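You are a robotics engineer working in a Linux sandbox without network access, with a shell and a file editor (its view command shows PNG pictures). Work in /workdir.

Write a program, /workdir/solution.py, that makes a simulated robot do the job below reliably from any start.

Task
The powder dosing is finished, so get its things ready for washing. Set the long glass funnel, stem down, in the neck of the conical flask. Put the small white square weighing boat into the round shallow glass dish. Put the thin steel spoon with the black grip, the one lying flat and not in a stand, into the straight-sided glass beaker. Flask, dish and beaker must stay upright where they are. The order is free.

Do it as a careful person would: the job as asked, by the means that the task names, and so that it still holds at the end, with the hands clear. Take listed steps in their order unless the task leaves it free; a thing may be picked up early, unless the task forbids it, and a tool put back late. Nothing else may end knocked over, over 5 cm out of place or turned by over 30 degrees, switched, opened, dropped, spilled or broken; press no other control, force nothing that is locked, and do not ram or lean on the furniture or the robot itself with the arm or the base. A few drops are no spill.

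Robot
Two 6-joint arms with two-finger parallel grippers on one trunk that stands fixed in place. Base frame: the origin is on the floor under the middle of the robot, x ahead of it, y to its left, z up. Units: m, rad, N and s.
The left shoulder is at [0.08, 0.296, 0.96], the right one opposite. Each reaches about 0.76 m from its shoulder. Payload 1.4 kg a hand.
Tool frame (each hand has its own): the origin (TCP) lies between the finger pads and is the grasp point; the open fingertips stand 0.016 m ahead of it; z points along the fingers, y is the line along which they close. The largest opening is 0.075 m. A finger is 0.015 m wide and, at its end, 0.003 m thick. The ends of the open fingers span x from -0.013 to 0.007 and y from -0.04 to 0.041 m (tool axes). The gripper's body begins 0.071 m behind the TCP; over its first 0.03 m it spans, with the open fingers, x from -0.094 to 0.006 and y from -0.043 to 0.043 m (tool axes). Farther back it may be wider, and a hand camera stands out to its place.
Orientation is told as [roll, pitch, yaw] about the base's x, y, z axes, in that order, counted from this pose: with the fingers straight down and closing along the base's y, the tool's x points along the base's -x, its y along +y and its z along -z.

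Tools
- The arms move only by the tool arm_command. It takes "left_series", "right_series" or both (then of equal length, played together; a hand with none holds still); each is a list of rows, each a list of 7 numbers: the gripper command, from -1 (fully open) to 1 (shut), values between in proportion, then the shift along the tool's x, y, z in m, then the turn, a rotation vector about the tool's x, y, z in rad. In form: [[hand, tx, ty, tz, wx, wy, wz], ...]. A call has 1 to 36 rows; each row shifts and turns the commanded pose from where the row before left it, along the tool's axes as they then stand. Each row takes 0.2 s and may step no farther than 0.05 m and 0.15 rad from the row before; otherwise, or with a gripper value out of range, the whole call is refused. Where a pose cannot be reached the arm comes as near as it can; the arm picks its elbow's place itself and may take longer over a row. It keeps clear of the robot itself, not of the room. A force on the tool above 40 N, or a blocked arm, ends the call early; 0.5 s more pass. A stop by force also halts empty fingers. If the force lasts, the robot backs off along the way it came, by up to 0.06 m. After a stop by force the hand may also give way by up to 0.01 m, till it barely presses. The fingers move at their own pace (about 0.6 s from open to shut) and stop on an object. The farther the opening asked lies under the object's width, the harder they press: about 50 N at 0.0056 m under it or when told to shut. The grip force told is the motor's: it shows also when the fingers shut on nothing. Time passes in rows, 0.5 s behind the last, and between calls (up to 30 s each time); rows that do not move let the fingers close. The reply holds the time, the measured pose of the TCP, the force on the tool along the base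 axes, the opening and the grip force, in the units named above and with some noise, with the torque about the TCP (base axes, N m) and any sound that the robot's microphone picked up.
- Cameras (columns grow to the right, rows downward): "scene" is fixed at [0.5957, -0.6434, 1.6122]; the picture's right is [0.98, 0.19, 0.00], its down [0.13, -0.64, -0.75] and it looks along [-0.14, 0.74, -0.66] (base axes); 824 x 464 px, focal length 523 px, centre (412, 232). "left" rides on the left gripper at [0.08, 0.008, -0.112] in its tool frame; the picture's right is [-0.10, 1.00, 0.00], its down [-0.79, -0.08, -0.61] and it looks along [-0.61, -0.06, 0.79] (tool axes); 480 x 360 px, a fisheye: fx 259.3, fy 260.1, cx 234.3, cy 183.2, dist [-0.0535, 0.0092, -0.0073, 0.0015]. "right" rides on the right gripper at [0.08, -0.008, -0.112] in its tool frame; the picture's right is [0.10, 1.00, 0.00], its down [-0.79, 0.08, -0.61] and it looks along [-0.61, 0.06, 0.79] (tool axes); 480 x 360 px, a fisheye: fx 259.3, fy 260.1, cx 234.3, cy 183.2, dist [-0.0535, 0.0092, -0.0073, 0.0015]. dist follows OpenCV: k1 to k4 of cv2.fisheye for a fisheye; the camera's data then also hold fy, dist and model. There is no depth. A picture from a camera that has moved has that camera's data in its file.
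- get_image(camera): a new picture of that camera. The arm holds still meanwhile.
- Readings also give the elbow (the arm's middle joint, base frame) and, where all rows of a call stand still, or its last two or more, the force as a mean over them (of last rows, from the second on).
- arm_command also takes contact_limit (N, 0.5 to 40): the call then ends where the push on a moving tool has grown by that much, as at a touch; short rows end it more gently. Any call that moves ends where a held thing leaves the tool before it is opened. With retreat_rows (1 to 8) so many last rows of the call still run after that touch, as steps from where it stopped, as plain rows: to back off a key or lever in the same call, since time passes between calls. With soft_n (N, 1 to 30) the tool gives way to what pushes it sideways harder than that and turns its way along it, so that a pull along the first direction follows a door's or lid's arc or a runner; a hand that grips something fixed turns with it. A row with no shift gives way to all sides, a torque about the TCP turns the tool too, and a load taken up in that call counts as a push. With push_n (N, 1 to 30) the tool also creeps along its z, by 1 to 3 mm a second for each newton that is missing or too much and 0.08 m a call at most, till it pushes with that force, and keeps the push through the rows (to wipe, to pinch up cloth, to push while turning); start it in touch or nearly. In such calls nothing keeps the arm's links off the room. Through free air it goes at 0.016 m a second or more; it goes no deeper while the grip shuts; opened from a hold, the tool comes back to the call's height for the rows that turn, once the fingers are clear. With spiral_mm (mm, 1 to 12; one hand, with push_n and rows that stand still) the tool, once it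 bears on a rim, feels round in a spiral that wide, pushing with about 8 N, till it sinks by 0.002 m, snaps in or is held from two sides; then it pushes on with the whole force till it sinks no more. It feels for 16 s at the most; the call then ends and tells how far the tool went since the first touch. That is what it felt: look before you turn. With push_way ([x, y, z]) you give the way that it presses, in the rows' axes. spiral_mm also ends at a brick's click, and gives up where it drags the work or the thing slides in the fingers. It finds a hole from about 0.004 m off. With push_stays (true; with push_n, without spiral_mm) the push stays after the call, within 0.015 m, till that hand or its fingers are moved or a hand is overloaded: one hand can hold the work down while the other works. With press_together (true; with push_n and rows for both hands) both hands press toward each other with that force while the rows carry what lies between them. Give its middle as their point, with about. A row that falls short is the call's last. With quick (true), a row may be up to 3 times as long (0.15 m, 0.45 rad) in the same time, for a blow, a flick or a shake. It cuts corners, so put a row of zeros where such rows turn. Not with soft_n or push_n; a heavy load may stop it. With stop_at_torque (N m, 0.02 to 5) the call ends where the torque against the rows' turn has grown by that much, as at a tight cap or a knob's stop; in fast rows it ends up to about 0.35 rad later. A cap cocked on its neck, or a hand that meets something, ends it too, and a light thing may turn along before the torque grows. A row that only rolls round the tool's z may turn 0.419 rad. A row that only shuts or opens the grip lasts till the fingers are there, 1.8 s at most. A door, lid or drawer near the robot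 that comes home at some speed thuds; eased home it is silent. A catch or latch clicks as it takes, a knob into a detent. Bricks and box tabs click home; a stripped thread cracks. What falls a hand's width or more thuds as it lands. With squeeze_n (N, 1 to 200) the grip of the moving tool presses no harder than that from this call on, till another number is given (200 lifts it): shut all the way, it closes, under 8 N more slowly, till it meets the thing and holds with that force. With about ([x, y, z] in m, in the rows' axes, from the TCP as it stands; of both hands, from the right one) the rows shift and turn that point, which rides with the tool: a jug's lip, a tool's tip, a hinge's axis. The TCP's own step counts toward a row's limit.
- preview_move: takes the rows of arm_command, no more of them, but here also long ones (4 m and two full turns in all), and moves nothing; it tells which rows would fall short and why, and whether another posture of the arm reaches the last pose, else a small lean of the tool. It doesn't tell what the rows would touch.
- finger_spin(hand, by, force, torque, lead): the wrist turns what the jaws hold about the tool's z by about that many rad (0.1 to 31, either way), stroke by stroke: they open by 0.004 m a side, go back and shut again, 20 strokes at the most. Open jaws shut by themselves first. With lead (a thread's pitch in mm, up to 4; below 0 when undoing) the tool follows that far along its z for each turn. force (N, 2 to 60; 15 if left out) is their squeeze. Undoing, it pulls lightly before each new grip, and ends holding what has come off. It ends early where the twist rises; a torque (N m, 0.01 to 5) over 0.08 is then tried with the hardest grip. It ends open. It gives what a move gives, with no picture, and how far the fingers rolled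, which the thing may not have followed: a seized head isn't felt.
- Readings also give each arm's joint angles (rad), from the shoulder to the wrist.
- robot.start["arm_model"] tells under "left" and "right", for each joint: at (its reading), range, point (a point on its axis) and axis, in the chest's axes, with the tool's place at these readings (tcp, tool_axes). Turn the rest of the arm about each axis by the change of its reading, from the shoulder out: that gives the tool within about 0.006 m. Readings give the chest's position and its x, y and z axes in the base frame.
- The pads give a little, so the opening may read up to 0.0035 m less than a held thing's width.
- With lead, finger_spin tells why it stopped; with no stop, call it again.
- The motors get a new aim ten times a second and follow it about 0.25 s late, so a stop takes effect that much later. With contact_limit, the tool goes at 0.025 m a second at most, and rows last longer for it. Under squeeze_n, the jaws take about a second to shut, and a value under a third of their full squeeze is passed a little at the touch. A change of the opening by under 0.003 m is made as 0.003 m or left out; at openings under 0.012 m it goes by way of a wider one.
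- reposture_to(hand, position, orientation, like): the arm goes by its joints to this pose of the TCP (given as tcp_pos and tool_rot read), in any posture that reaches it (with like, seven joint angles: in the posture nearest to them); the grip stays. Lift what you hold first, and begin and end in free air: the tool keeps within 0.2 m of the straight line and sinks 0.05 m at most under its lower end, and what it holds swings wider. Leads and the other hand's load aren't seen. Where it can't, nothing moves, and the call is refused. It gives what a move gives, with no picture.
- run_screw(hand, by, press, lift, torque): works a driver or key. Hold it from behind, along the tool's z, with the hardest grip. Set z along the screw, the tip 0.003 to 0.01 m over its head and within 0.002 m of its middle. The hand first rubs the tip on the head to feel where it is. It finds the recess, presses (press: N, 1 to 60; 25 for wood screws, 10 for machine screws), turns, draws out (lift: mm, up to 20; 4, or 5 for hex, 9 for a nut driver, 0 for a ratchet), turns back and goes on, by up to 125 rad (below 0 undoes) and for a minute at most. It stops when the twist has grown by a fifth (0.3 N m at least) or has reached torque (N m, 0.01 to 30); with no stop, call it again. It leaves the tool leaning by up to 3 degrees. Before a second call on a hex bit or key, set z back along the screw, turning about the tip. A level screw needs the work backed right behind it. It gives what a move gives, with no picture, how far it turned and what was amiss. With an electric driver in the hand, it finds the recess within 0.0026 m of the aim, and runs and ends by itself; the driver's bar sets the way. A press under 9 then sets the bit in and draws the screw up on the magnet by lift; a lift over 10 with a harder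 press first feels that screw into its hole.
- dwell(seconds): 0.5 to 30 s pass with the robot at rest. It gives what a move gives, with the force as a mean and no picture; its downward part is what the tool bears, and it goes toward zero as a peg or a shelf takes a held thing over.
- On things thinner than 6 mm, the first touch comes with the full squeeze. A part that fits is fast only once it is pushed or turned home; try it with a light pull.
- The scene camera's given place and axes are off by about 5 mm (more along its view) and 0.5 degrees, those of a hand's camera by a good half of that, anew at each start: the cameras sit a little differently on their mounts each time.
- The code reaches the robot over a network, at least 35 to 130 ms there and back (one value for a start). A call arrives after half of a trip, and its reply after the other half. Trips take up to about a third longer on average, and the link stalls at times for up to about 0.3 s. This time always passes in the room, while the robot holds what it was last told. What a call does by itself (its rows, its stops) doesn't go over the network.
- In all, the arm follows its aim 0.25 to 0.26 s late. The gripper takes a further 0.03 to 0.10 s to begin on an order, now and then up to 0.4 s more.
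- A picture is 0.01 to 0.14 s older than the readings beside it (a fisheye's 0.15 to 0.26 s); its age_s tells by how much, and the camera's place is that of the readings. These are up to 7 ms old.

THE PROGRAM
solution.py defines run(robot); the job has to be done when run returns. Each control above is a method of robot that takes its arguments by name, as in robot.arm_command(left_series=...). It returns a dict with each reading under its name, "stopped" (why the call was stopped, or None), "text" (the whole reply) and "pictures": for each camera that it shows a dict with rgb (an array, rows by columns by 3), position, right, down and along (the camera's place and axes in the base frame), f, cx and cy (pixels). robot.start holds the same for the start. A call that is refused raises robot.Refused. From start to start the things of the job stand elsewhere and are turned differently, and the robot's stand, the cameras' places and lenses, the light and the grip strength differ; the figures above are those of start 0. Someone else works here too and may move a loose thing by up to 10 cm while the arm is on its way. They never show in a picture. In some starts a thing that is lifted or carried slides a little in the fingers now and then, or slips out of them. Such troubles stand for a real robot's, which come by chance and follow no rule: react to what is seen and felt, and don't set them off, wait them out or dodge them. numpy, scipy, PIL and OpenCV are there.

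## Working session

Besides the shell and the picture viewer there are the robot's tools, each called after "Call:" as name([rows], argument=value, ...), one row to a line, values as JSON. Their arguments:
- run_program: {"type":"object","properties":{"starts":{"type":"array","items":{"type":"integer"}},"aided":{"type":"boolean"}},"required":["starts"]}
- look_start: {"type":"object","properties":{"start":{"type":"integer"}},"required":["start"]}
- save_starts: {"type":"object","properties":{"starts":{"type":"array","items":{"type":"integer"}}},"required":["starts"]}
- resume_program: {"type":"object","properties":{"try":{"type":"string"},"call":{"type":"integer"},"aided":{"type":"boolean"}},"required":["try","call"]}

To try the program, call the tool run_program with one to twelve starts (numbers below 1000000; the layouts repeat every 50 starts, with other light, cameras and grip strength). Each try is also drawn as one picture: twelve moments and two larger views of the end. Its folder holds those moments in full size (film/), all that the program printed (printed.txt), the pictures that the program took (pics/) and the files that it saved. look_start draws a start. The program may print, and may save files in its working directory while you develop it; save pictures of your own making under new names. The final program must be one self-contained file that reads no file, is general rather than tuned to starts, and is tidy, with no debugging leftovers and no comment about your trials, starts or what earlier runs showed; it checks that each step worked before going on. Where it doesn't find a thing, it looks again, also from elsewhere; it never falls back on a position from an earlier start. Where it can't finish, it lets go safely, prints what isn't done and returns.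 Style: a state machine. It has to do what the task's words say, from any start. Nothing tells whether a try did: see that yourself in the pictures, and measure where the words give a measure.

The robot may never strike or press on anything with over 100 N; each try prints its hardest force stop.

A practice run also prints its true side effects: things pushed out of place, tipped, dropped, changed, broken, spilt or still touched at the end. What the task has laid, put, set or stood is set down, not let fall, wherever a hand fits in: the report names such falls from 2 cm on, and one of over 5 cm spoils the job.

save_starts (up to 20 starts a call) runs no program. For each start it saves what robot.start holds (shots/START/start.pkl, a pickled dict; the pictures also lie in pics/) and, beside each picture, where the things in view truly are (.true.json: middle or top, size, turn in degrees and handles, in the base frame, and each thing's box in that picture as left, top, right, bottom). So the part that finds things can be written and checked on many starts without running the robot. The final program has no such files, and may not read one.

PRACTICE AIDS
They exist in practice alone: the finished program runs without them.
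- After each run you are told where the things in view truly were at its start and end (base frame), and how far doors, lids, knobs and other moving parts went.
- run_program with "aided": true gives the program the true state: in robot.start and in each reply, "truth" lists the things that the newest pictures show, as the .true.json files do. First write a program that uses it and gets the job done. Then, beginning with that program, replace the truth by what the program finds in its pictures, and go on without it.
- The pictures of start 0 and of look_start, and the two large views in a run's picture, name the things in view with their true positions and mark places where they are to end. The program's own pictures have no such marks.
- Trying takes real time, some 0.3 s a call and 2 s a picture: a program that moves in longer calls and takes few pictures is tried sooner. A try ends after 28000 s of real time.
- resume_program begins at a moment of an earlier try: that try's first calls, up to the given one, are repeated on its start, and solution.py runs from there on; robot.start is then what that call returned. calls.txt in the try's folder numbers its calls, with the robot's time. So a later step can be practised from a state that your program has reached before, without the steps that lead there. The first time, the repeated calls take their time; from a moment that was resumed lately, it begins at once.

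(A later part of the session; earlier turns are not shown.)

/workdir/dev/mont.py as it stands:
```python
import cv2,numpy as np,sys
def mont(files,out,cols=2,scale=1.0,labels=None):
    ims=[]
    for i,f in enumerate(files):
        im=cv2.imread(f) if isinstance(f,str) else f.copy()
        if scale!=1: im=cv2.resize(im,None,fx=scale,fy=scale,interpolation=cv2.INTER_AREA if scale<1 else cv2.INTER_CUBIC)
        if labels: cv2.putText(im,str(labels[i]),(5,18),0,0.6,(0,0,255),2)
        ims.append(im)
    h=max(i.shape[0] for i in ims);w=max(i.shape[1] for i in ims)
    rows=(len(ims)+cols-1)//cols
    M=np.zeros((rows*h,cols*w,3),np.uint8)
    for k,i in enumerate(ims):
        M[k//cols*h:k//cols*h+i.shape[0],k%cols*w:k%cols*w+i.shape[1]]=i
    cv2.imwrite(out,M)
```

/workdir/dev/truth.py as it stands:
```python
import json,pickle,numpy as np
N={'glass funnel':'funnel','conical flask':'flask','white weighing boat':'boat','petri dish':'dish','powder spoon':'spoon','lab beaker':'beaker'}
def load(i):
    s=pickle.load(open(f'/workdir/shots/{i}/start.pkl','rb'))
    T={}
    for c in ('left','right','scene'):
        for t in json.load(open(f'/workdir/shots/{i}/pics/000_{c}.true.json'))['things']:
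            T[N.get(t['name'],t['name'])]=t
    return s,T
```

```bash
cd /workdir; cut -c1-220 runs/005_start8/log.txt
```

```text
== RAISE call 0
v0 scene bea 0.41 FOUND bea 0.41 fun 0.50 FOUND fun 0.49 fla 0.52 FOUND fla 0.52 dis 0.61 FOUND dis 0.61 spo 0.53 FOUND spo 0.53 boa 0.35 FOUND boa 0.37 |
   l 11 d90.1 t 6.6 [0.3    0.2998 1.1201] F [0.3, 1.1, -1.5] o 0.0751 0.1 
   r 15 d206.2 t 10.6 [ 0.3006 -0.3006  1.1213] F [0.4, -0.7, -1.0] o 0.0751 0.1 
== SURVEY call 2
v1 scene bea 0.41 fun 0.50 fla 0.52 dis 0.62 spo 0.53 boa 0.37 | fla err[ 6. -8.  1.] tilt 0/0
v2 left bea 0.24 fun 0.45 fla 0.30 dis 0.58 spo 0.53 boa 0.41 | fla err[ 5. -9.  1.] tilt 0/0
v3 right bea 0.37 fun 0.50 fla 0.53(0.6) dis 0.44(0.7) spo 0.51 boa 0.28 | fla err[ 5. -8.  1.] tilt 0/0
== CHOOSE call 5
boat 0.0178 left
== APPROACH call 5
   l 14 d246.7 t 16.3 [0.5417 0.2585 1.0473] F [-4.4, 2.5, -2.7] o 0.0751 0.1 
v4 scene bea 0.43 fun 0.55 fla 0.52 dis 0.61 spo 0.55 boa 0.38 | fla err[ 5. -8.  1.] tilt 0/0
v5 left boa 0.63(0.7) | fla err[ 4. -7.  1.] tilt 0/0
   l 5 d69.6 t 19.3 [0.5475 0.2537 0.9828] F [1.3, 0.2, 1.5] o 0.0751 0.1 
v6 scene bea 0.42 fun 0.55 fla 0.52 dis 0.57(0.7) spo 0.54 boa 0.45(0.8) | fla err[ 4. -7.  1.] tilt 0/0
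v7 left dis 0.64(0.5) boa 0.59 | fla err[ 5. -8.  1.] tilt 0/0
== GRASP call 11
   l 2 d0.0 t 21.8 [0.547  0.2538 0.9812] F [-0.8, 1.3, 1.0] o 0.07 0.3 
   l 2 d4.9 t 22.8 [0.5422 0.2524 0.9745] F [-3.4, 1.4, -1.5] o 0.07 0.0 
   l 2 d4.3 t 23.7 [0.5439 0.2519 0.979 ] F [-4.2, 3.1, -0.7] o 0.07 0.1 
   settled 1.1 [ 0.6 -0.2  0.9 -0.   0.1  0. ]
   l 8 d52.0 t 25.9 [0.5593 0.2621 0.9362] F [0.4, -0.1, 1.9] o 0.07 0.1 
v8 left dis 0.57(0.6) boa 0.49 | fla err[ 5. -8.  1.] tilt 0/0
   l 3 d11.0 t 27.5 [0.5581 0.2676 0.9257] F [-1.2, 0.6, 1.6] o 0.07 0.0 
   settled 1.1 [-0.3  0.2 -1.   0.1  0.   0.1]
   l 8 d0.0 t 31.5 [0.5584 0.2676 0.9245] F [-4.0, 0.9, -0.2] o 0.0452 6.9 
== LIFT call 18
   l 7 d50.4 t 33.4 [0.5421 0.2581 0.9564] F [0.3, 1.6, -2.4] o 0.0452 7.2 
v9 left dis 0.58(0.6) boa 0.53(0.5) | fla err[ 6. -8.  1.] tilt 0/0 boa err[ 9. -4.  0.] tilt 2/2
== CARRY call 20
0.0184 [-0.1039  0.      0.    ]
   l 21 d132.5 t 38.7 [0.453  0.2597 0.9857] F [2.4, -1.5, -0.1] o 0.0452 7.6 
== ALIGN call 21
v10 left bea 0.31 fun 0.41(0.9) fla 0.21 dis 0.58 boa 0.48(0.5) fla 0.21 | fla err[ 6. -8.  1.] tilt 0/0 boa err[11. -4. -0.] tilt 2/2
v11 scene bea 0.41 fun 0.51 fla 0.51 dis 0.54(0.9) spo 0.53 boa 0.19(0.4) | fla err[ 6. -8.  1.] tilt 0/0 boa err[11. -3. -0.] tilt 2/2
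   l 4 d18.7 t 42.0 [0.4445 0.264  0.9692] F [1.2, -0.6, 1.3] o 0.0452 7.6 
   l 2 d2.8 t 43.0 [0.4449 0.2639 0.9687] F [-2.1, -1.1, 0.2] o 0.0452 7.3 
   l 2 d2.2 t 44.0 [0.4473 0.2632 0.9694] F [-0.6, 0.3, 2.7] o 0.0452 7.4 
   settled 1.1 [ 0.5 -0.2  0.8  0.2 -0.3 -0.2]
== LOWER call 26
   l 6 d34.9 t 45.7 [0.4469 0.2628 0.9369] F [-0.6, 0.2, 1.8] o 0.0452 7.2 
v12 left bea 0.22 fun 0.30(0.9) fla 0.26(0.7) dis 0.44(0.9) boa 0.53(0.6) | fla err[ 6. -7.  1.] tilt 0/0 boa err[10. -4. -4.] tilt 7/1
   l 6 d7.3 t 48.1 [0.4491 0.2623 0.9283] F [2.2, -0.3, 1.1] o 0.0452 7.3 
   l 2 d3.2 t 49.1 [0.4462 0.2626 0.9284] F [3.0, 0.2, 0.3] o 0.0452 7.3 
   settled 1.5 [-0.  -0.5 -1.4 -0.1 -0.1  0.1]
== RELEASE call 30
   l 2 d0.0 t 50.1 [0.4458 0.2631 0.9283] F [3.1, -0.4, 0.0] o 0.0542 0.1 
   l 8 d58.8 t 52.2 [0.426  0.2648 0.9772] F [-0.7, -0.9, -4.3] o 0.0542 0.0 
== CHECK call 32
v13 left bea 0.36 fun 0.41 fla 0.14 dis 0.51 boa 0.47 fla 0.13 | fla err[ 5. -8.  1.] tilt 0/0 boa err[ 8. -5. -1.] tilt 0/0
v14 scene bea 0.41 fun 0.49 fla 0.51 dis 0.44 spo 0.53 boa 0.29 | fla err[ 5. -8.  1.] tilt 0/0 boa err[ 9. -4. -1.] tilt 0/0
v15 right bea 0.35 fun 0.50 fla 0.52(0.6) dis 0.29(0.7) spo 0.52 boa 0.25(0.9) | fla err[ 5. -8.  1.] tilt 0/0 boa err[ 9. -4. -1.] tilt 0/0
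{'left', 'scene', 'right'} (array([-0.0012,  0.0004,  0.003 ]), array([[ 0.9935,  0.1142,  0.    ],       [-0.1142,  0.9935,  0.    ],       [ 0.    ,  0.    ,  1.    ]]))
== CHOOSE call 35
spoon 0.0137 right
== APPROACH call 35
   l 11 d193.3 t 58.2 [0.294  0.3008 1.1189] F [-0.3, -1.5, -2.4] o 0.0542 0.0 
   r 15 d290.4 t 61.8 [ 0.5101 -0.1551  1.0029] F [-6.3, -2.6, -2.9] o 0.0751 0.0 
v16 scene bea 0.43 fun 0.54(0.4) fla 0.53 spo -0.03(0.7) spo -0.03(0.7) spo 0.57 FOUND spo 0.57 | fla err[ 5. -8.  1.] tilt 0/0 boa err[ 9. -4. -1.] tilt 0/0
v17 right fun 0.47(0.9) fla 0.57(0.4) spo 0.30(0.8) | fla err[ 4. -9.  1.] tilt 0/0 boa err[ 7. -4. -1.] tilt 0/0
== CHOOSE call 39
spoon 0.0185 right
== APPROACH call 39
   r 4 d64.1 t 65.5 [ 0.4992 -0.213   0.9867] F [5.2, 2.3, 2.1] o 0.0751 0.0 
v18 scene bea 0.42 fla 0.53 dis 0.51 spo 0.03(0.6) boa 0.27 spo 0.03(0.6) spo 0.49 FOUND spo 0.52(0.7) | fla err[ 4. -9.  1.] tilt 0/0 boa err[ 7. -3. -1.] tilt 0/0
v19 right bea 0.39(0.4) fun 0.44(0.8) spo 0.52(0.9) | fla err[ 3. -9.  1.] tilt 0/0 boa err[ 7. -3. -1.] tilt 0/0
== GRASP call 42
   r 2 d0.0 t 68.4 [ 0.4991 -0.2128  0.9867] F [4.8, 2.6, 2.0] o 0.052 0.1 
   r 4 d21.4 t 69.7 [ 0.4955 -0.2334  0.9928] F [4.5, 1.8, 1.5] o 0.052 0.1 
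   settled 1.3 [-1.1  0.3 -0.6 -0.   0.3 -0. ]
   r 8 d54.6 t 71.9 [ 0.5041 -0.2323  0.9474] F [0.7, 1.5, 1.0] o 0.052 0.0 
v20 right fun 0.36(0.7) fla 0.35(0.6) spo 0.51(0.9) | fla err[ 4. -9.  1.] tilt 0/0 boa err[ 8. -3. -1.] tilt 0/0
   r 3 d14.3 t 73.6 [ 0.5061 -0.2348  0.9368] F [1.9, 1.8, 2.5] o 0.052 0.0 
   r 2 d3.8 t 74.6 [ 0.506  -0.2345  0.9329] F [-0.6, 0.2, 0.8] o 0.052 0.1 
   r 2 d1.7 t 75.5 [ 0.5044 -0.2334  0.9308] F [-5.7, -1.7, -1.4] o 0.052 0.0 
   settled 2.2 [-0.7 -0.5 -2.   0.1  0.2 -0.1]
   r 8 d0.0 t 78.7 [ 0.5042 -0.2329  0.9308] F [-4.1, -0.3, 1.0] o 0.0317 22.7 
== LIFT call 50
   r 8 d54.1 t 80.8 [ 0.4977 -0.234   0.9754] F [-3.1, -0.8, -1.9] o 0.0317 23.2 
v21 right fun 0.41(0.7) fla 0.38(0.6) spo 0.49(0.6) | fla err[ 5. -9.  1.] tilt 0/0 spo err[ 4. -7.  0.] tilt 91/91 boa err[ 8. -3. -1.] tilt 0/0
== CARRY call 52
0.0185 [0.1663 0.3316 0.    ]
   r 33 d164.7 t 88.6 [ 0.6523 -0.1856  1.16  ] F [0.1, 0.1, 1.4] o 0.0317 23.1 
== ALIGN call 53
v22 right fla 0.31(0.4) spo 0.57(0.6) | fla err[ 5. -9.  1.] tilt 0/0 spo err[  8. -11.  -4.] tilt 17/19 boa err[ 8. -3. -1.] tilt 0/0
v23 scene bea 0.41 fla 0.53(0.4) spo 0.36(0.4) | fla err[ 4. -9.  1.] tilt 0/0 spo err[ -0. -12.  -3.] tilt 23/19 boa err[ 8. -3. -1.] tilt 0/0
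   r 5 d18.8 t 91.7 [ 0.6583 -0.1886  1.144 ] F [0.2, 0.8, 2.1] o 0.0317 23.4 
   r 2 d3.0 t 92.7 [ 0.6593 -0.1897  1.1413] F [0.6, 0.0, 2.0] o 0.0317 23.4 
   settled 1.1 [ 0.6 -0.1 -0.7  0.1 -0.1 -0. ]
== LOWER call 57
   r 7 d43.9 t 94.6 [ 0.6519 -0.1913  1.0993] F [-0.2, 0.2, 1.8] o 0.0317 23.1 
v24 right fla 0.35(0.5) spo 0.56(0.6) | fla err[ 5. -9.  1.] tilt 0/0 spo err[  1. -13.  -0.] tilt 17/15 boa err[ 8. -3. -1.] tilt 0/0
   r 8 d53.9 t 97.2 [ 0.6424 -0.1925  1.045 ] F [-0.1, 0.1, 0.8] o 0.0317 23.4 
v25 right bea 0.40(0.6) fla 0.34(0.6) spo 0.56(0.6) | fla err[ 5. -9.  1.] tilt 0/0 spo err[ 4. -7.  1.] tilt 18/17 boa err[ 8. -3. -1.] tilt 0/0
   r 4 d17.6 t 99.1 [ 0.6368 -0.1949  1.0291] F [-0.1, 1.2, 2.0] o 0.0317 22.9 
   settled 0.8 [ 0.8  0.6 -0.2  0.1  0.5  0.2]
== RELEASE call 62
   r 2 d0.0 t 100.3 [ 0.6366 -0.1949  1.0292] F [0.4, 0.1, 1.7] o 0.0497 0.0 
   r 9 d62.4 t 102.6 [ 0.5809 -0.2054  1.0383] F [4.2, 0.4, -1.0] o 0.0497 0.0 
== CHECK call 64
v26 right bea 0.34(0.7) fla 0.29(0.9) spo 0.58(0.9) | fla err[ 5. -9.  1.] tilt 0/0 spo err[ 6. -8. -2.] tilt 20/24 boa err[ 8. -3. -1.] tilt 0/0
v27 scene bea 0.29(0.9) fun 0.54 fla 0.50 dis 0.53 spo 0.49 boa 0.27 | fla err[ 4. -8.  1.] tilt 0/0 spo err[ 2. -8.  0.] tilt 25/24 boa err[ 8. -2. -1.] tilt 0/0
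v28 left bea 0.26 fun 0.46 fla 0.30 dis 0.48 spo 0.44 boa 0.47 | fla err[ 4. -8.  1.] tilt 0/0 spo err[ 2. -8.  0.] tilt 24/24 boa err[ 8. -3.  0.] tilt 0/0
{'left', 'scene', 'right'} (array([0.018 , 0.0023, 0.1071]), array([[ 0.8971, -0.1701,  0.4078],       [ 0.1592,  0.9854,  0.0607],       [-0.4121,  0.0105,  0.9111]]))
== CHOOSE call 67
funnel 0.0153 left
== APPROACH call 67
   r 19 d293.6 t 109.4 [ 0.2982 -0.2986  1.1183] F [0.6, 1.3, -0.9] o 0.0497 0.1 
   l 2 d0.0 t 110.6 [0.2941 0.3012 1.1207] F [0.6, 0.5, -1.4] o 0.0751 0.0 
   l 18 d341.3 t 114.7 [0.4954 0.0689 0.9983] F [-5.5, 2.8, -3.2] o 0.0751 0.0 
v29 scene bea 0.33 fun 0.55 fla 0.50 dis 0.53(0.3) spo 0.48 | fla err[ 4. -8.  1.] tilt 0/0 spo err[ 3. -8.  0.] tilt 24/24 boa err[ 8. -3.  0.] tilt 0/0
v30 left bea 0.32 fun 0.39(0.8) dis 0.53(0.4) spo 0.49 | fla err[ 3. -7.  1.] tilt 0/0 spo err[ 2. -7.  1.] tilt 24/24 boa err[ 7. -4.  0.] tilt 0/0
== GRASP call 72
   l 2 d0.0 t 119.6 [0.4967 0.0672 0.9975] F [-5.4, 2.5, -3.5] o 0.036 0.1 
   l 2 d5.0 t 120.6 [0.4969 0.0639 0.9929] F [2.5, -0.4, 1.4] o 0.036 0.1 
   settled 3.6 [ 1.2  1.5 -3.   0.3  0.3  0.4]
   l 7 d51.6 t 122.5 [0.5043 0.0542 0.9468] F [3.5, -1.0, 1.2] o 0.036 0.0 
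v31 left bea 0.33 fun 0.34(0.5) fla 0.40(0.4) spo 0.42 | fla err[ 3. -8.  1.] tilt 0/0 spo err[ 2. -7.  1.] tilt 24/24 boa err[ 7. -4.  0.] tilt 0/0
   l 3 d8.9 t 124.2 [0.5039 0.0542 0.9363] F [2.6, -0.6, 2.2] o 0.036 0.0 
   l 2 d1.8 t 125.2 [0.5036 0.0554 0.9365] F [0.0, -1.0, 0.5] o 0.036 0.1 
   settled 1.4 [-0.2 -0.3 -1.3 -0.2  0.1  0.2]
   l 8 d0.0 t 128.8 [0.5024 0.0553 0.9365] F [-1.5, 1.3, 0.1] o 0.0095 34.1 
== LIFT call 79
   l 8 d53.6 t 131.0 [0.4931 0.0618 0.9815] F [-1.4, 1.2, -3.3] o 0.0095 34.5 
v32 left bea 0.28 fla 0.55(0.4) spo 0.47 | fun err[ 4. -4. -0.] tilt 81/82 fla err[ 3. -7.  1.] tilt 0/0 spo err[ 2. -7.  1.] tilt 24/24 boa err[ 7. -4.  0.] tilt nan/0
== CARRY call 81
0.0133 [-0.5654  0.      0.    ]
   l 21 d321.2 t 136.4 [ 0.4117 -0.0246  1.2755] F [0.0, -0.3, -1.7] o 0.0095 33.5 
   l 21 d223.7 t 141.2 [ 0.6451 -0.0669  1.2109] F [-4.4, 3.1, -2.0] o 0.0095 34.4 
== ALIGN call 83
v33 left | fun err[ 1. -2.  4.] tilt 0/1 fla err[ 3. -7.  1.] tilt 0/0 spo err[ 2. -7.  1.] tilt 24/24 boa err[ 7. -4.  0.] tilt nan/0
v34 scene bea 0.31 fla 0.49 dis 0.54 fun 0.25(0.9) spo 0.48 boa 0.29 | fun err[ 4. -3.  2.] tilt 1/1 fla err[ 3. -7.  1.] tilt 0/0 spo err[ 2. -7.  1.] tilt 24/24 boa err[ 6. -4.  0.] tilt 0/0
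   r 17 d252.5 t 146.7 [ 0.5357 -0.1929  1.1243] F [-2.5, -0.7, -0.9] o 0.0497 0.0 
v35 right bea 0.38(0.4) fla 0.40(0.7) dis 0.47 spo 0.60(0.7) boa 0.21 boa 0.21 | fun err[ 5. -4.  1.] tilt 2/1 fla err[ 3. -7.  1.] tilt 0/0 spo err[ 2. -7.  1.] tilt 24/24 boa err[ 6. -4. -0.] tilt nan/0
   l 4 d20.4 t 148.7 [ 0.6515 -0.0672  1.1886] F [2.7, -1.5, 1.6] o 0.0095 34.1 
   l 2 d3.0 t 149.6 [ 0.6519 -0.0669  1.1836] F [3.2, -3.3, 0.5] o 0.0095 33.8 
   l 2 d6.6 t 150.7 [ 0.6518 -0.0666  1.1839] F [6.0, -4.4, 0.4] o 0.0095 33.8 
   settled 6.4 [ 2.4 -0.5 -6.2  0.2  0.3  0.2]
v36 left | fun err[ 4. -2.  3.] tilt 0/0 fla err[ 3. -7.  1.] tilt 0/0 spo err[ 2. -7.  1.] tilt 24/24 boa err[ 6. -4. -0.] tilt nan/0
v37 right bea 0.38(0.4) fla 0.38(0.7) dis 0.46 fun 0.38(0.4) spo 0.61(0.7) boa 0.22 boa 0.22 | fun err[ 6. -1. -3.] tilt 1/0 fla err[ 3. -7.  1.] tilt 0/0 spo err[ 2. -7.  1.] tilt 24/24 boa err[ 6. -3. -0.] tilt 0/0
v38 scene bea 0.33 fla 0.49 dis 0.54(0.8) fun 0.32(0.8) spo 0.50 boa 0.28 | fun err[ 3. -3. -3.] tilt 0/0 fla err[ 3. -7.  1.] tilt 0/0 spo err[ 2. -7.  1.] tilt 24/24 boa err[ 6. -4. -0.] tilt 0/0
   l 3 d12.5 t 154.0 [ 0.6512 -0.0626  1.195 ] F [-1.1, -0.3, -3.4] o 0.0095 33.6 
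   l 2 d2.5 t 154.9 [ 0.6512 -0.0624  1.1986] F [1.1, -1.0, -1.3] o 0.0095 33.9 
   l 2 d4.0 t 156.0 [ 0.6497 -0.0637  1.1993] F [5.7, -2.9, 1.6] o 0.0095 33.9 
   settled 5.4 [-1.1  1.8  5.1 -0.3  0.   0.2]
== LOWER call 96
   l 5 d30.4 t 157.6 [ 0.6526 -0.0663  1.1675] F [7.3, -4.6, 2.9] o 0.0095 34.1 
v39 left | fun err[ 2. -6. -3.] tilt 0/0 fla err[ 3. -7.  1.] tilt 0/0 spo err[ 2. -7.  1.] tilt 24/24 boa err[ 6. -4. -0.] tilt 0/0
v40 right bea 0.41(0.4) fla 0.38(0.7) dis 0.45 fun 0.34(0.4) spo 0.61(0.7) boa 0.24 | fun err[ 3. -7. -6.] tilt 1/0 fla err[ 3. -7.  1.] tilt 0/0 spo err[ 2. -7.  1.] tilt 24/24 boa err[ 7. -3. -0.] tilt nan/0
   l 6 d39.2 t 160.3 [ 0.6519 -0.0667  1.1283] F [5.6, -3.3, 0.3] o 0.0095 34.2 
v41 left fla 0.21(0.3) spo 0.62(0.4) | fun err[ 4. -4. -4.] tilt 0/1 fla err[ 3. -7.  1.] tilt 0/0 spo err[ 2. -7.  1.] tilt 23/24 boa err[ 7. -3. -0.] tilt 0/0
v42 right bea 0.39(0.4) fla 0.40(0.7) dis 0.45 fun 0.35(0.6) spo 0.61(0.7) boa 0.24 | fun err[ 6. -4. -3.] tilt 1/1 fla err[ 3. -7.  1.] tilt 0/0 spo err[ 3. -7.  1.] tilt 23/24 boa err[ 7. -3. -0.] tilt 0/0
   l 7 d48.3 t 163.5 [ 0.6459 -0.0658  1.0964] F [0.7, -0.4, 0.8] o 0.0095 33.5 
v43 left bea 0.37(0.6) fla 0.21(0.4) spo 0.46(0.8) | fun err[ 4. -6. -3.] tilt 1/1 fla err[ 3. -7.  1.] tilt 0/0 spo err[ 4. -6. -0.] tilt 23/24 boa err[ 7. -3. -0.] tilt 0/0
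v44 right bea 0.38(0.4) fla 0.39(0.7) dis 0.46 fun 0.41(0.8) spo 0.62(0.7) boa 0.24 | fun err[ 5. -7. -2.] tilt 1/1 fla err[ 3. -7.  1.] tilt 0/0 spo err[ 4. -6.  0.] tilt 23/24 boa err[ 7. -3. -0.] tilt 0/0
   l 5 d30.5 t 166.2 [ 0.6489 -0.0678  1.0651] F [-0.1, -0.4, 1.7] o 0.0095 33.6 
   l 2 d1.2 t 167.2 [ 0.6485 -0.068   1.0652] F [1.4, -0.2, 0.9] o 0.0095 33.9 
   l 2 d1.4 t 168.1 [ 0.6489 -0.0675  1.0652] F [-0.6, 0.3, -0.9] o 0.0095 33.7 
   settled 1.8 [ 0.4 -0.1 -1.1 -0.  -0.4 -0.1]
== RELEASE call 108
   l 2 d0.0 t 169.1 [ 0.6488 -0.0674  1.0651] F [2.1, -1.3, 0.2] o 0.0126 0.3 
   l 2 d0.0 t 170.2 [ 0.6491 -0.0669  1.065 ] F [-0.9, 0.7, 0.4] o 0.0167 0.3 
   l 2 d0.0 t 171.2 [ 0.6489 -0.067   1.0649] F [1.0, -0.9, 0.1] o 0.0211 1.8 
   l 2 d0.0 t 172.2 [ 0.6488 -0.0673  1.0646] F [-0.3, 0.8, -0.5] o 0.0254 1.4 
   l 2 d0.0 t 173.1 [ 0.6488 -0.0672  1.0642] F [-0.9, -0.3, -0.4] o 0.0293 0.0 
   l 2 d0.0 t 174.3 [ 0.6486 -0.0674  1.0644] F [2.3, -0.4, -0.3] o 0.0445 0.1 
   l 10 d70.9 t 176.8 [ 0.5921 -0.0315  1.0694] F [3.6, -2.6, -0.4] o 0.0445 0.0 
== CHECK call 115
v45 left bea 0.31(0.7) fla 0.16(0.5) fun 0.27(0.6) spo 0.49(0.8) | fun err[-0. -6. -1.] tilt 0/4 fla err[ 2. -8.  1.] tilt 0/0 spo err[ 5. -6. -0.] tilt 23/24 boa err[ 8. -3. -0.] tilt 0/0
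v46 scene bea 0.34 fla 0.51 fun 0.31 spo 0.50 | fun err[ 3. -8.  1.] tilt 1/4 fla err[ 3. -7.  1.] tilt 0/0 spo err[ 3. -6. -0.] tilt 23/24 boa err[ 8. -3. -0.] tilt 0/0
v47 right bea 0.38(0.4) fla 0.40(0.7) dis 0.43(0.9) fun 0.37(0.8) spo 0.61(0.7) boa 0.21 boa 0.21 | fun err[ 3. -7.  2.] tilt 1/4 fla err[ 3. -7.  1.] tilt 0/0 spo err[ 3. -6.  0.] tilt 23/24 boa err[ 8. -3. -1.] tilt 0/
{'left', 'scene', 'right'} (array([-0.0016, -0.0085,  0.1479]), array([[ 1.    , -0.0001, -0.0059],       [-0.0001,  0.9998, -0.0178],       [ 0.0059,  0.0178,  0.9998]]))
== CHOOSE call 118
== FINISH call 118
   l 31 d429.5 t 185.8 [0.2941 0.304  1.1177] F [0.8, 0.5, 0.7] o 0.0445 0.1 
   r 17 d245.7 t 189.8 [ 0.3078 -0.2992  1.1187] F [2.0, 1.0, 2.2] o 0.0497 0.0 
v48 scene bea 0.31 fla 0.47 dis 0.49 fun 0.32 spo 0.46 boa 0.28 | fun err[ 3. -8.  2.] tilt 1/4 fla err[ 3. -7.  1.] tilt 0/0 spo err[ 3. -6.  0.] tilt 23/24 boa err[ 7. -3. -0.] tilt 0/0
cpu 38
```

View /workdir/runs/005_start8/film.png

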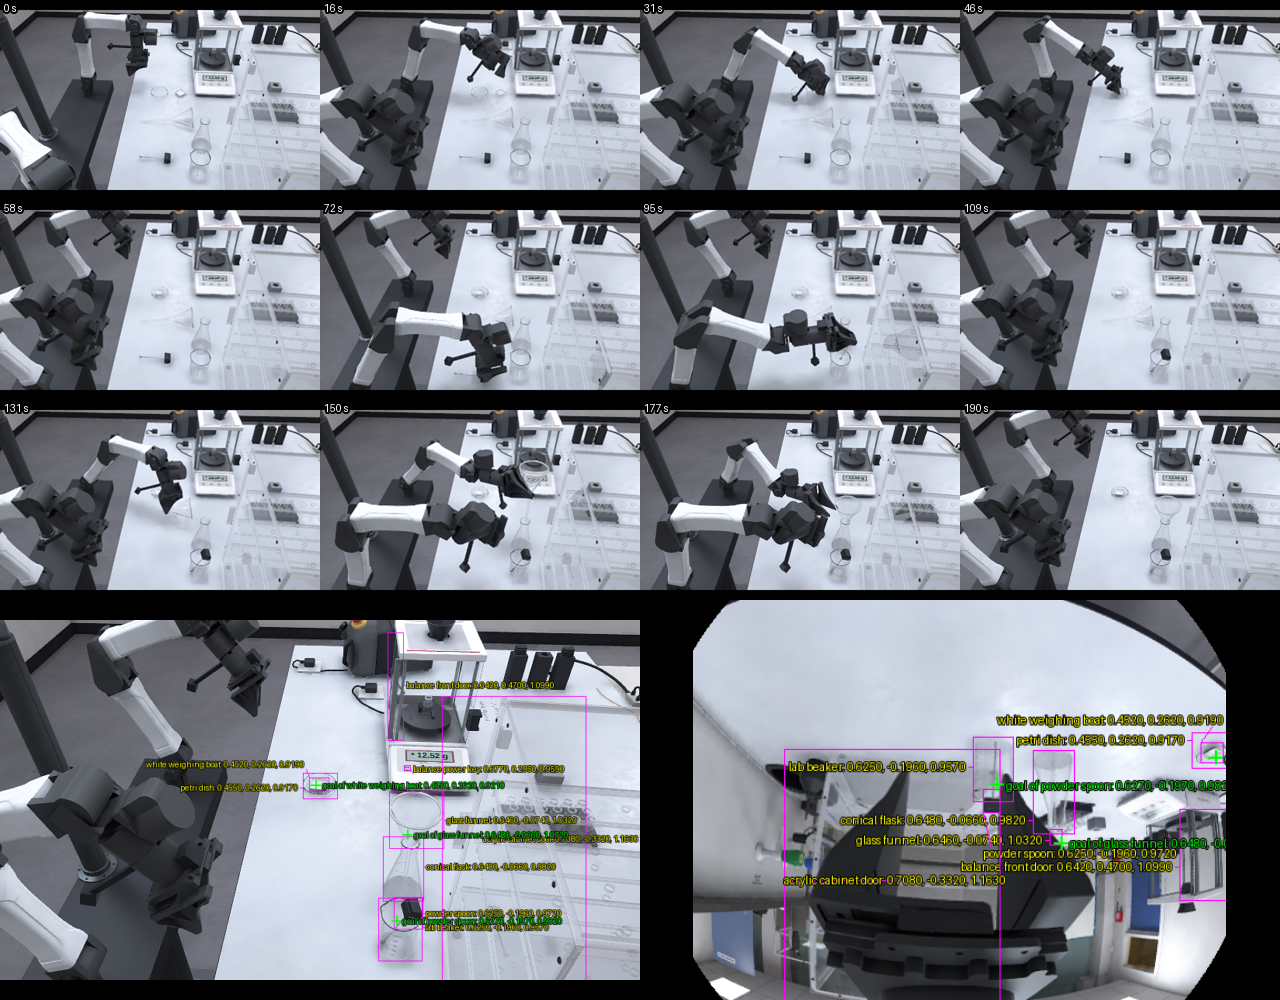

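```bash
cd /workdir/dev; cat > sh.py <<'E'
import sys,glob;from mont import mont
d=glob.glob(f'/workdir/runs/{sys.argv[1]}')[-1]
import cv2
ims=[cv2.imread(f'{d}/v{int(k):03d}.jpg') for k in sys.argv[3:]];c=int(sys.argv[2]);w=1500//c
mont([cv2.resize(i,(w,int(i.shape[0]*w/i.shape[1])),interpolation=cv2.INTER_AREA) for i in ims],'/workdir/dev/z.png',cols=c)
E
python sh.py 005_start8 3 31 32 33 37 43 44 25 12 45
```

```text
(no output)
```

View /workdir/dev/z.png

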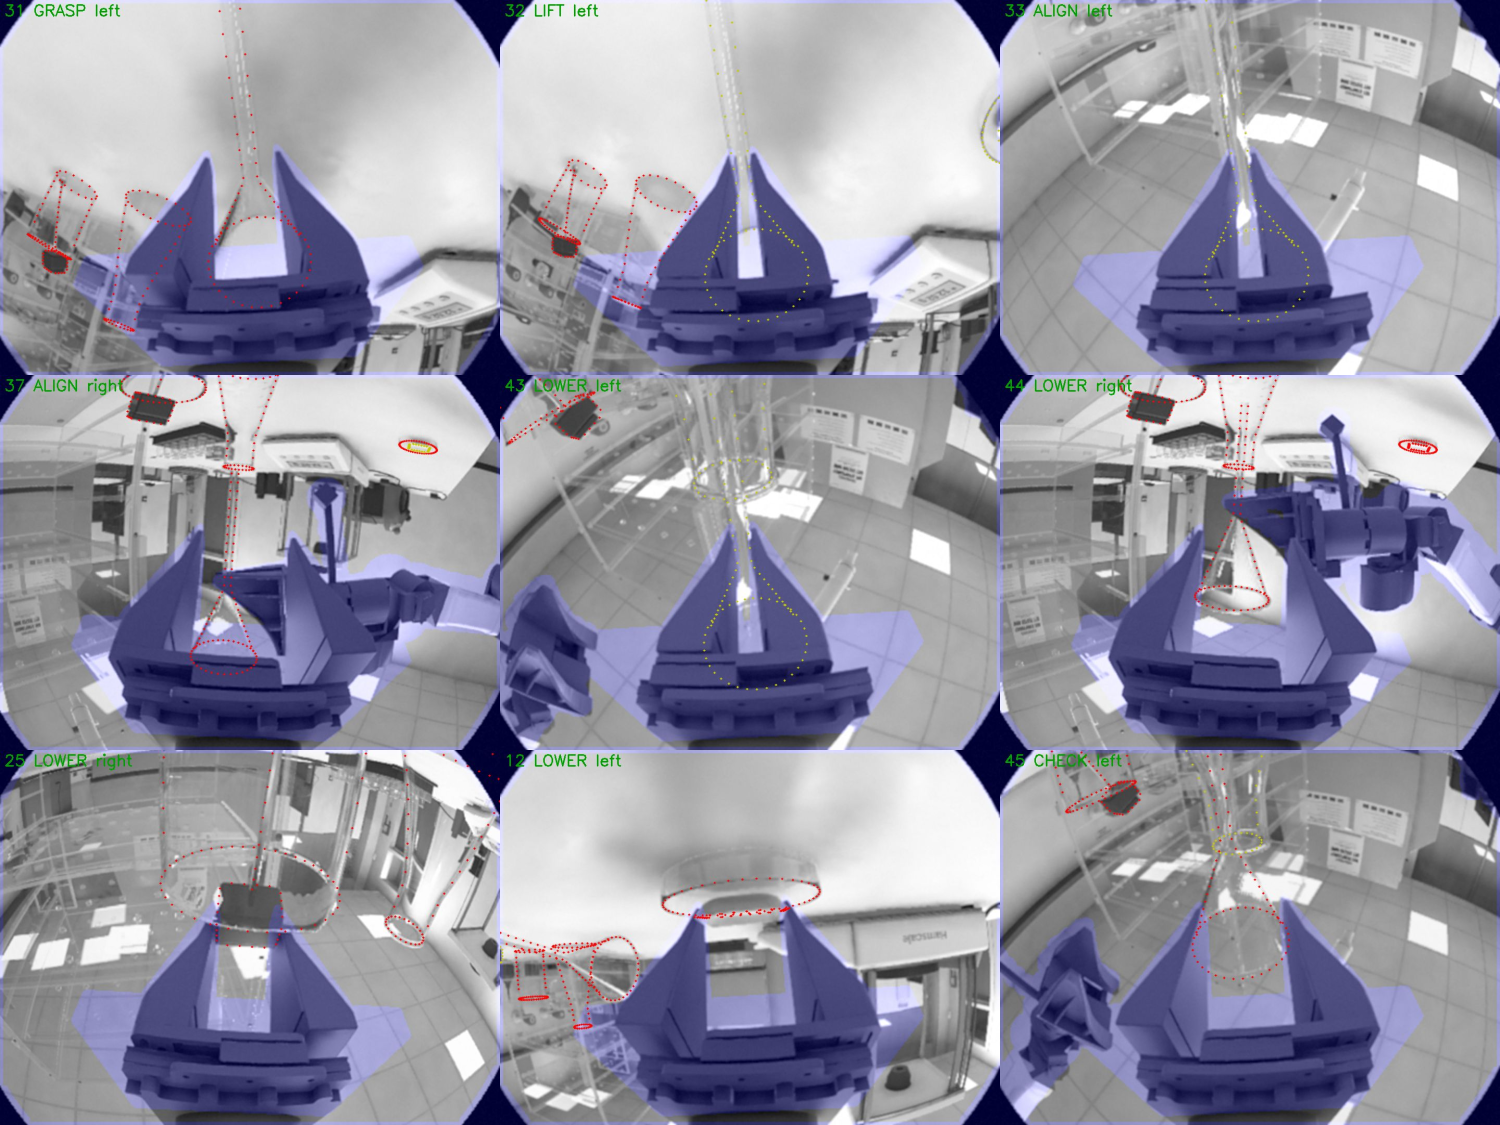

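```bash
cd /workdir/dev; python sh.py 005_start8 2 16 17 18 19; cat >> lib.py <<'E'

def runlog(name):
    d=sorted(glob.glob(f'/workdir/runs/{name}'))[-1];start,rep=pickle.load(open(d+'/log.pkl','rb'))
    for kind,k,x in rep:
        if kind=='get_image':
            for p in x['pictures'].values(): p['rgb']=cv2.imdecode(p['rgb'],1)
    return start,rep
E
cat > t16.py <<'E'
from lib import *
start,rep=runlog('005_start8');pics=[list(x['pictures'].values())[0] for k,_,x in rep if k=='get_image']
ims=[]
for v in (31,32,33,39):
    g=pics[v-1]['rgb'][:260,170:310,::-1].astype('f4');g=np.clip((g-np.median(g))*3+160,0,255).astype('u1');ims.append(cv2.resize(g,None,fx=2.6,fy=2.6,interpolation=cv2.INTER_CUBIC))
mont(ims,'z2.png',cols=4)
for v in (31,32):
  for r in (20,80): print(pics[v-1]['rgb'][r-1:r+2,200:250].mean((0,2)).round().astype(int))
E
python t16.py
```

```text
[213 212 211 210 210 210 209 208 206 206 206 205 201 196 194 193 191 193 195 194 195 193 190 185 183 189 199 193 182 179 179 179 178 181 182 181 179 178 178 177 177 177
 177 177 177 177 178 179 179 180]
[174 173 173 171 169 168 166 166 166 165 164 163 162 162 163 163 162 161 162 161 157 153 153 159 164 164 162 161 163 166 161 154 151 153 156 159 158 153 150 150 148 145
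 148 148 147 146 146 146 146 144]
[213 212 212 215 216 218 219 219 217 213 211 211 216 217 208 204 203 202 199 198 200 202 202 200 199 202 205 206 207 207 208 209 207 206 205 203 202 202 202 200 199 199
 198 198 197 197 196 195 196 195]
[214 214 213 214 214 214 213 206 197 194 199 201 203 206 208 208 211 221 220 202 189 187 194 200 193 184 178 175 170 171 175 176 176 176 177 177 177 177 176 175 175 174
 173 172 172 171 170 169 169 169]
```

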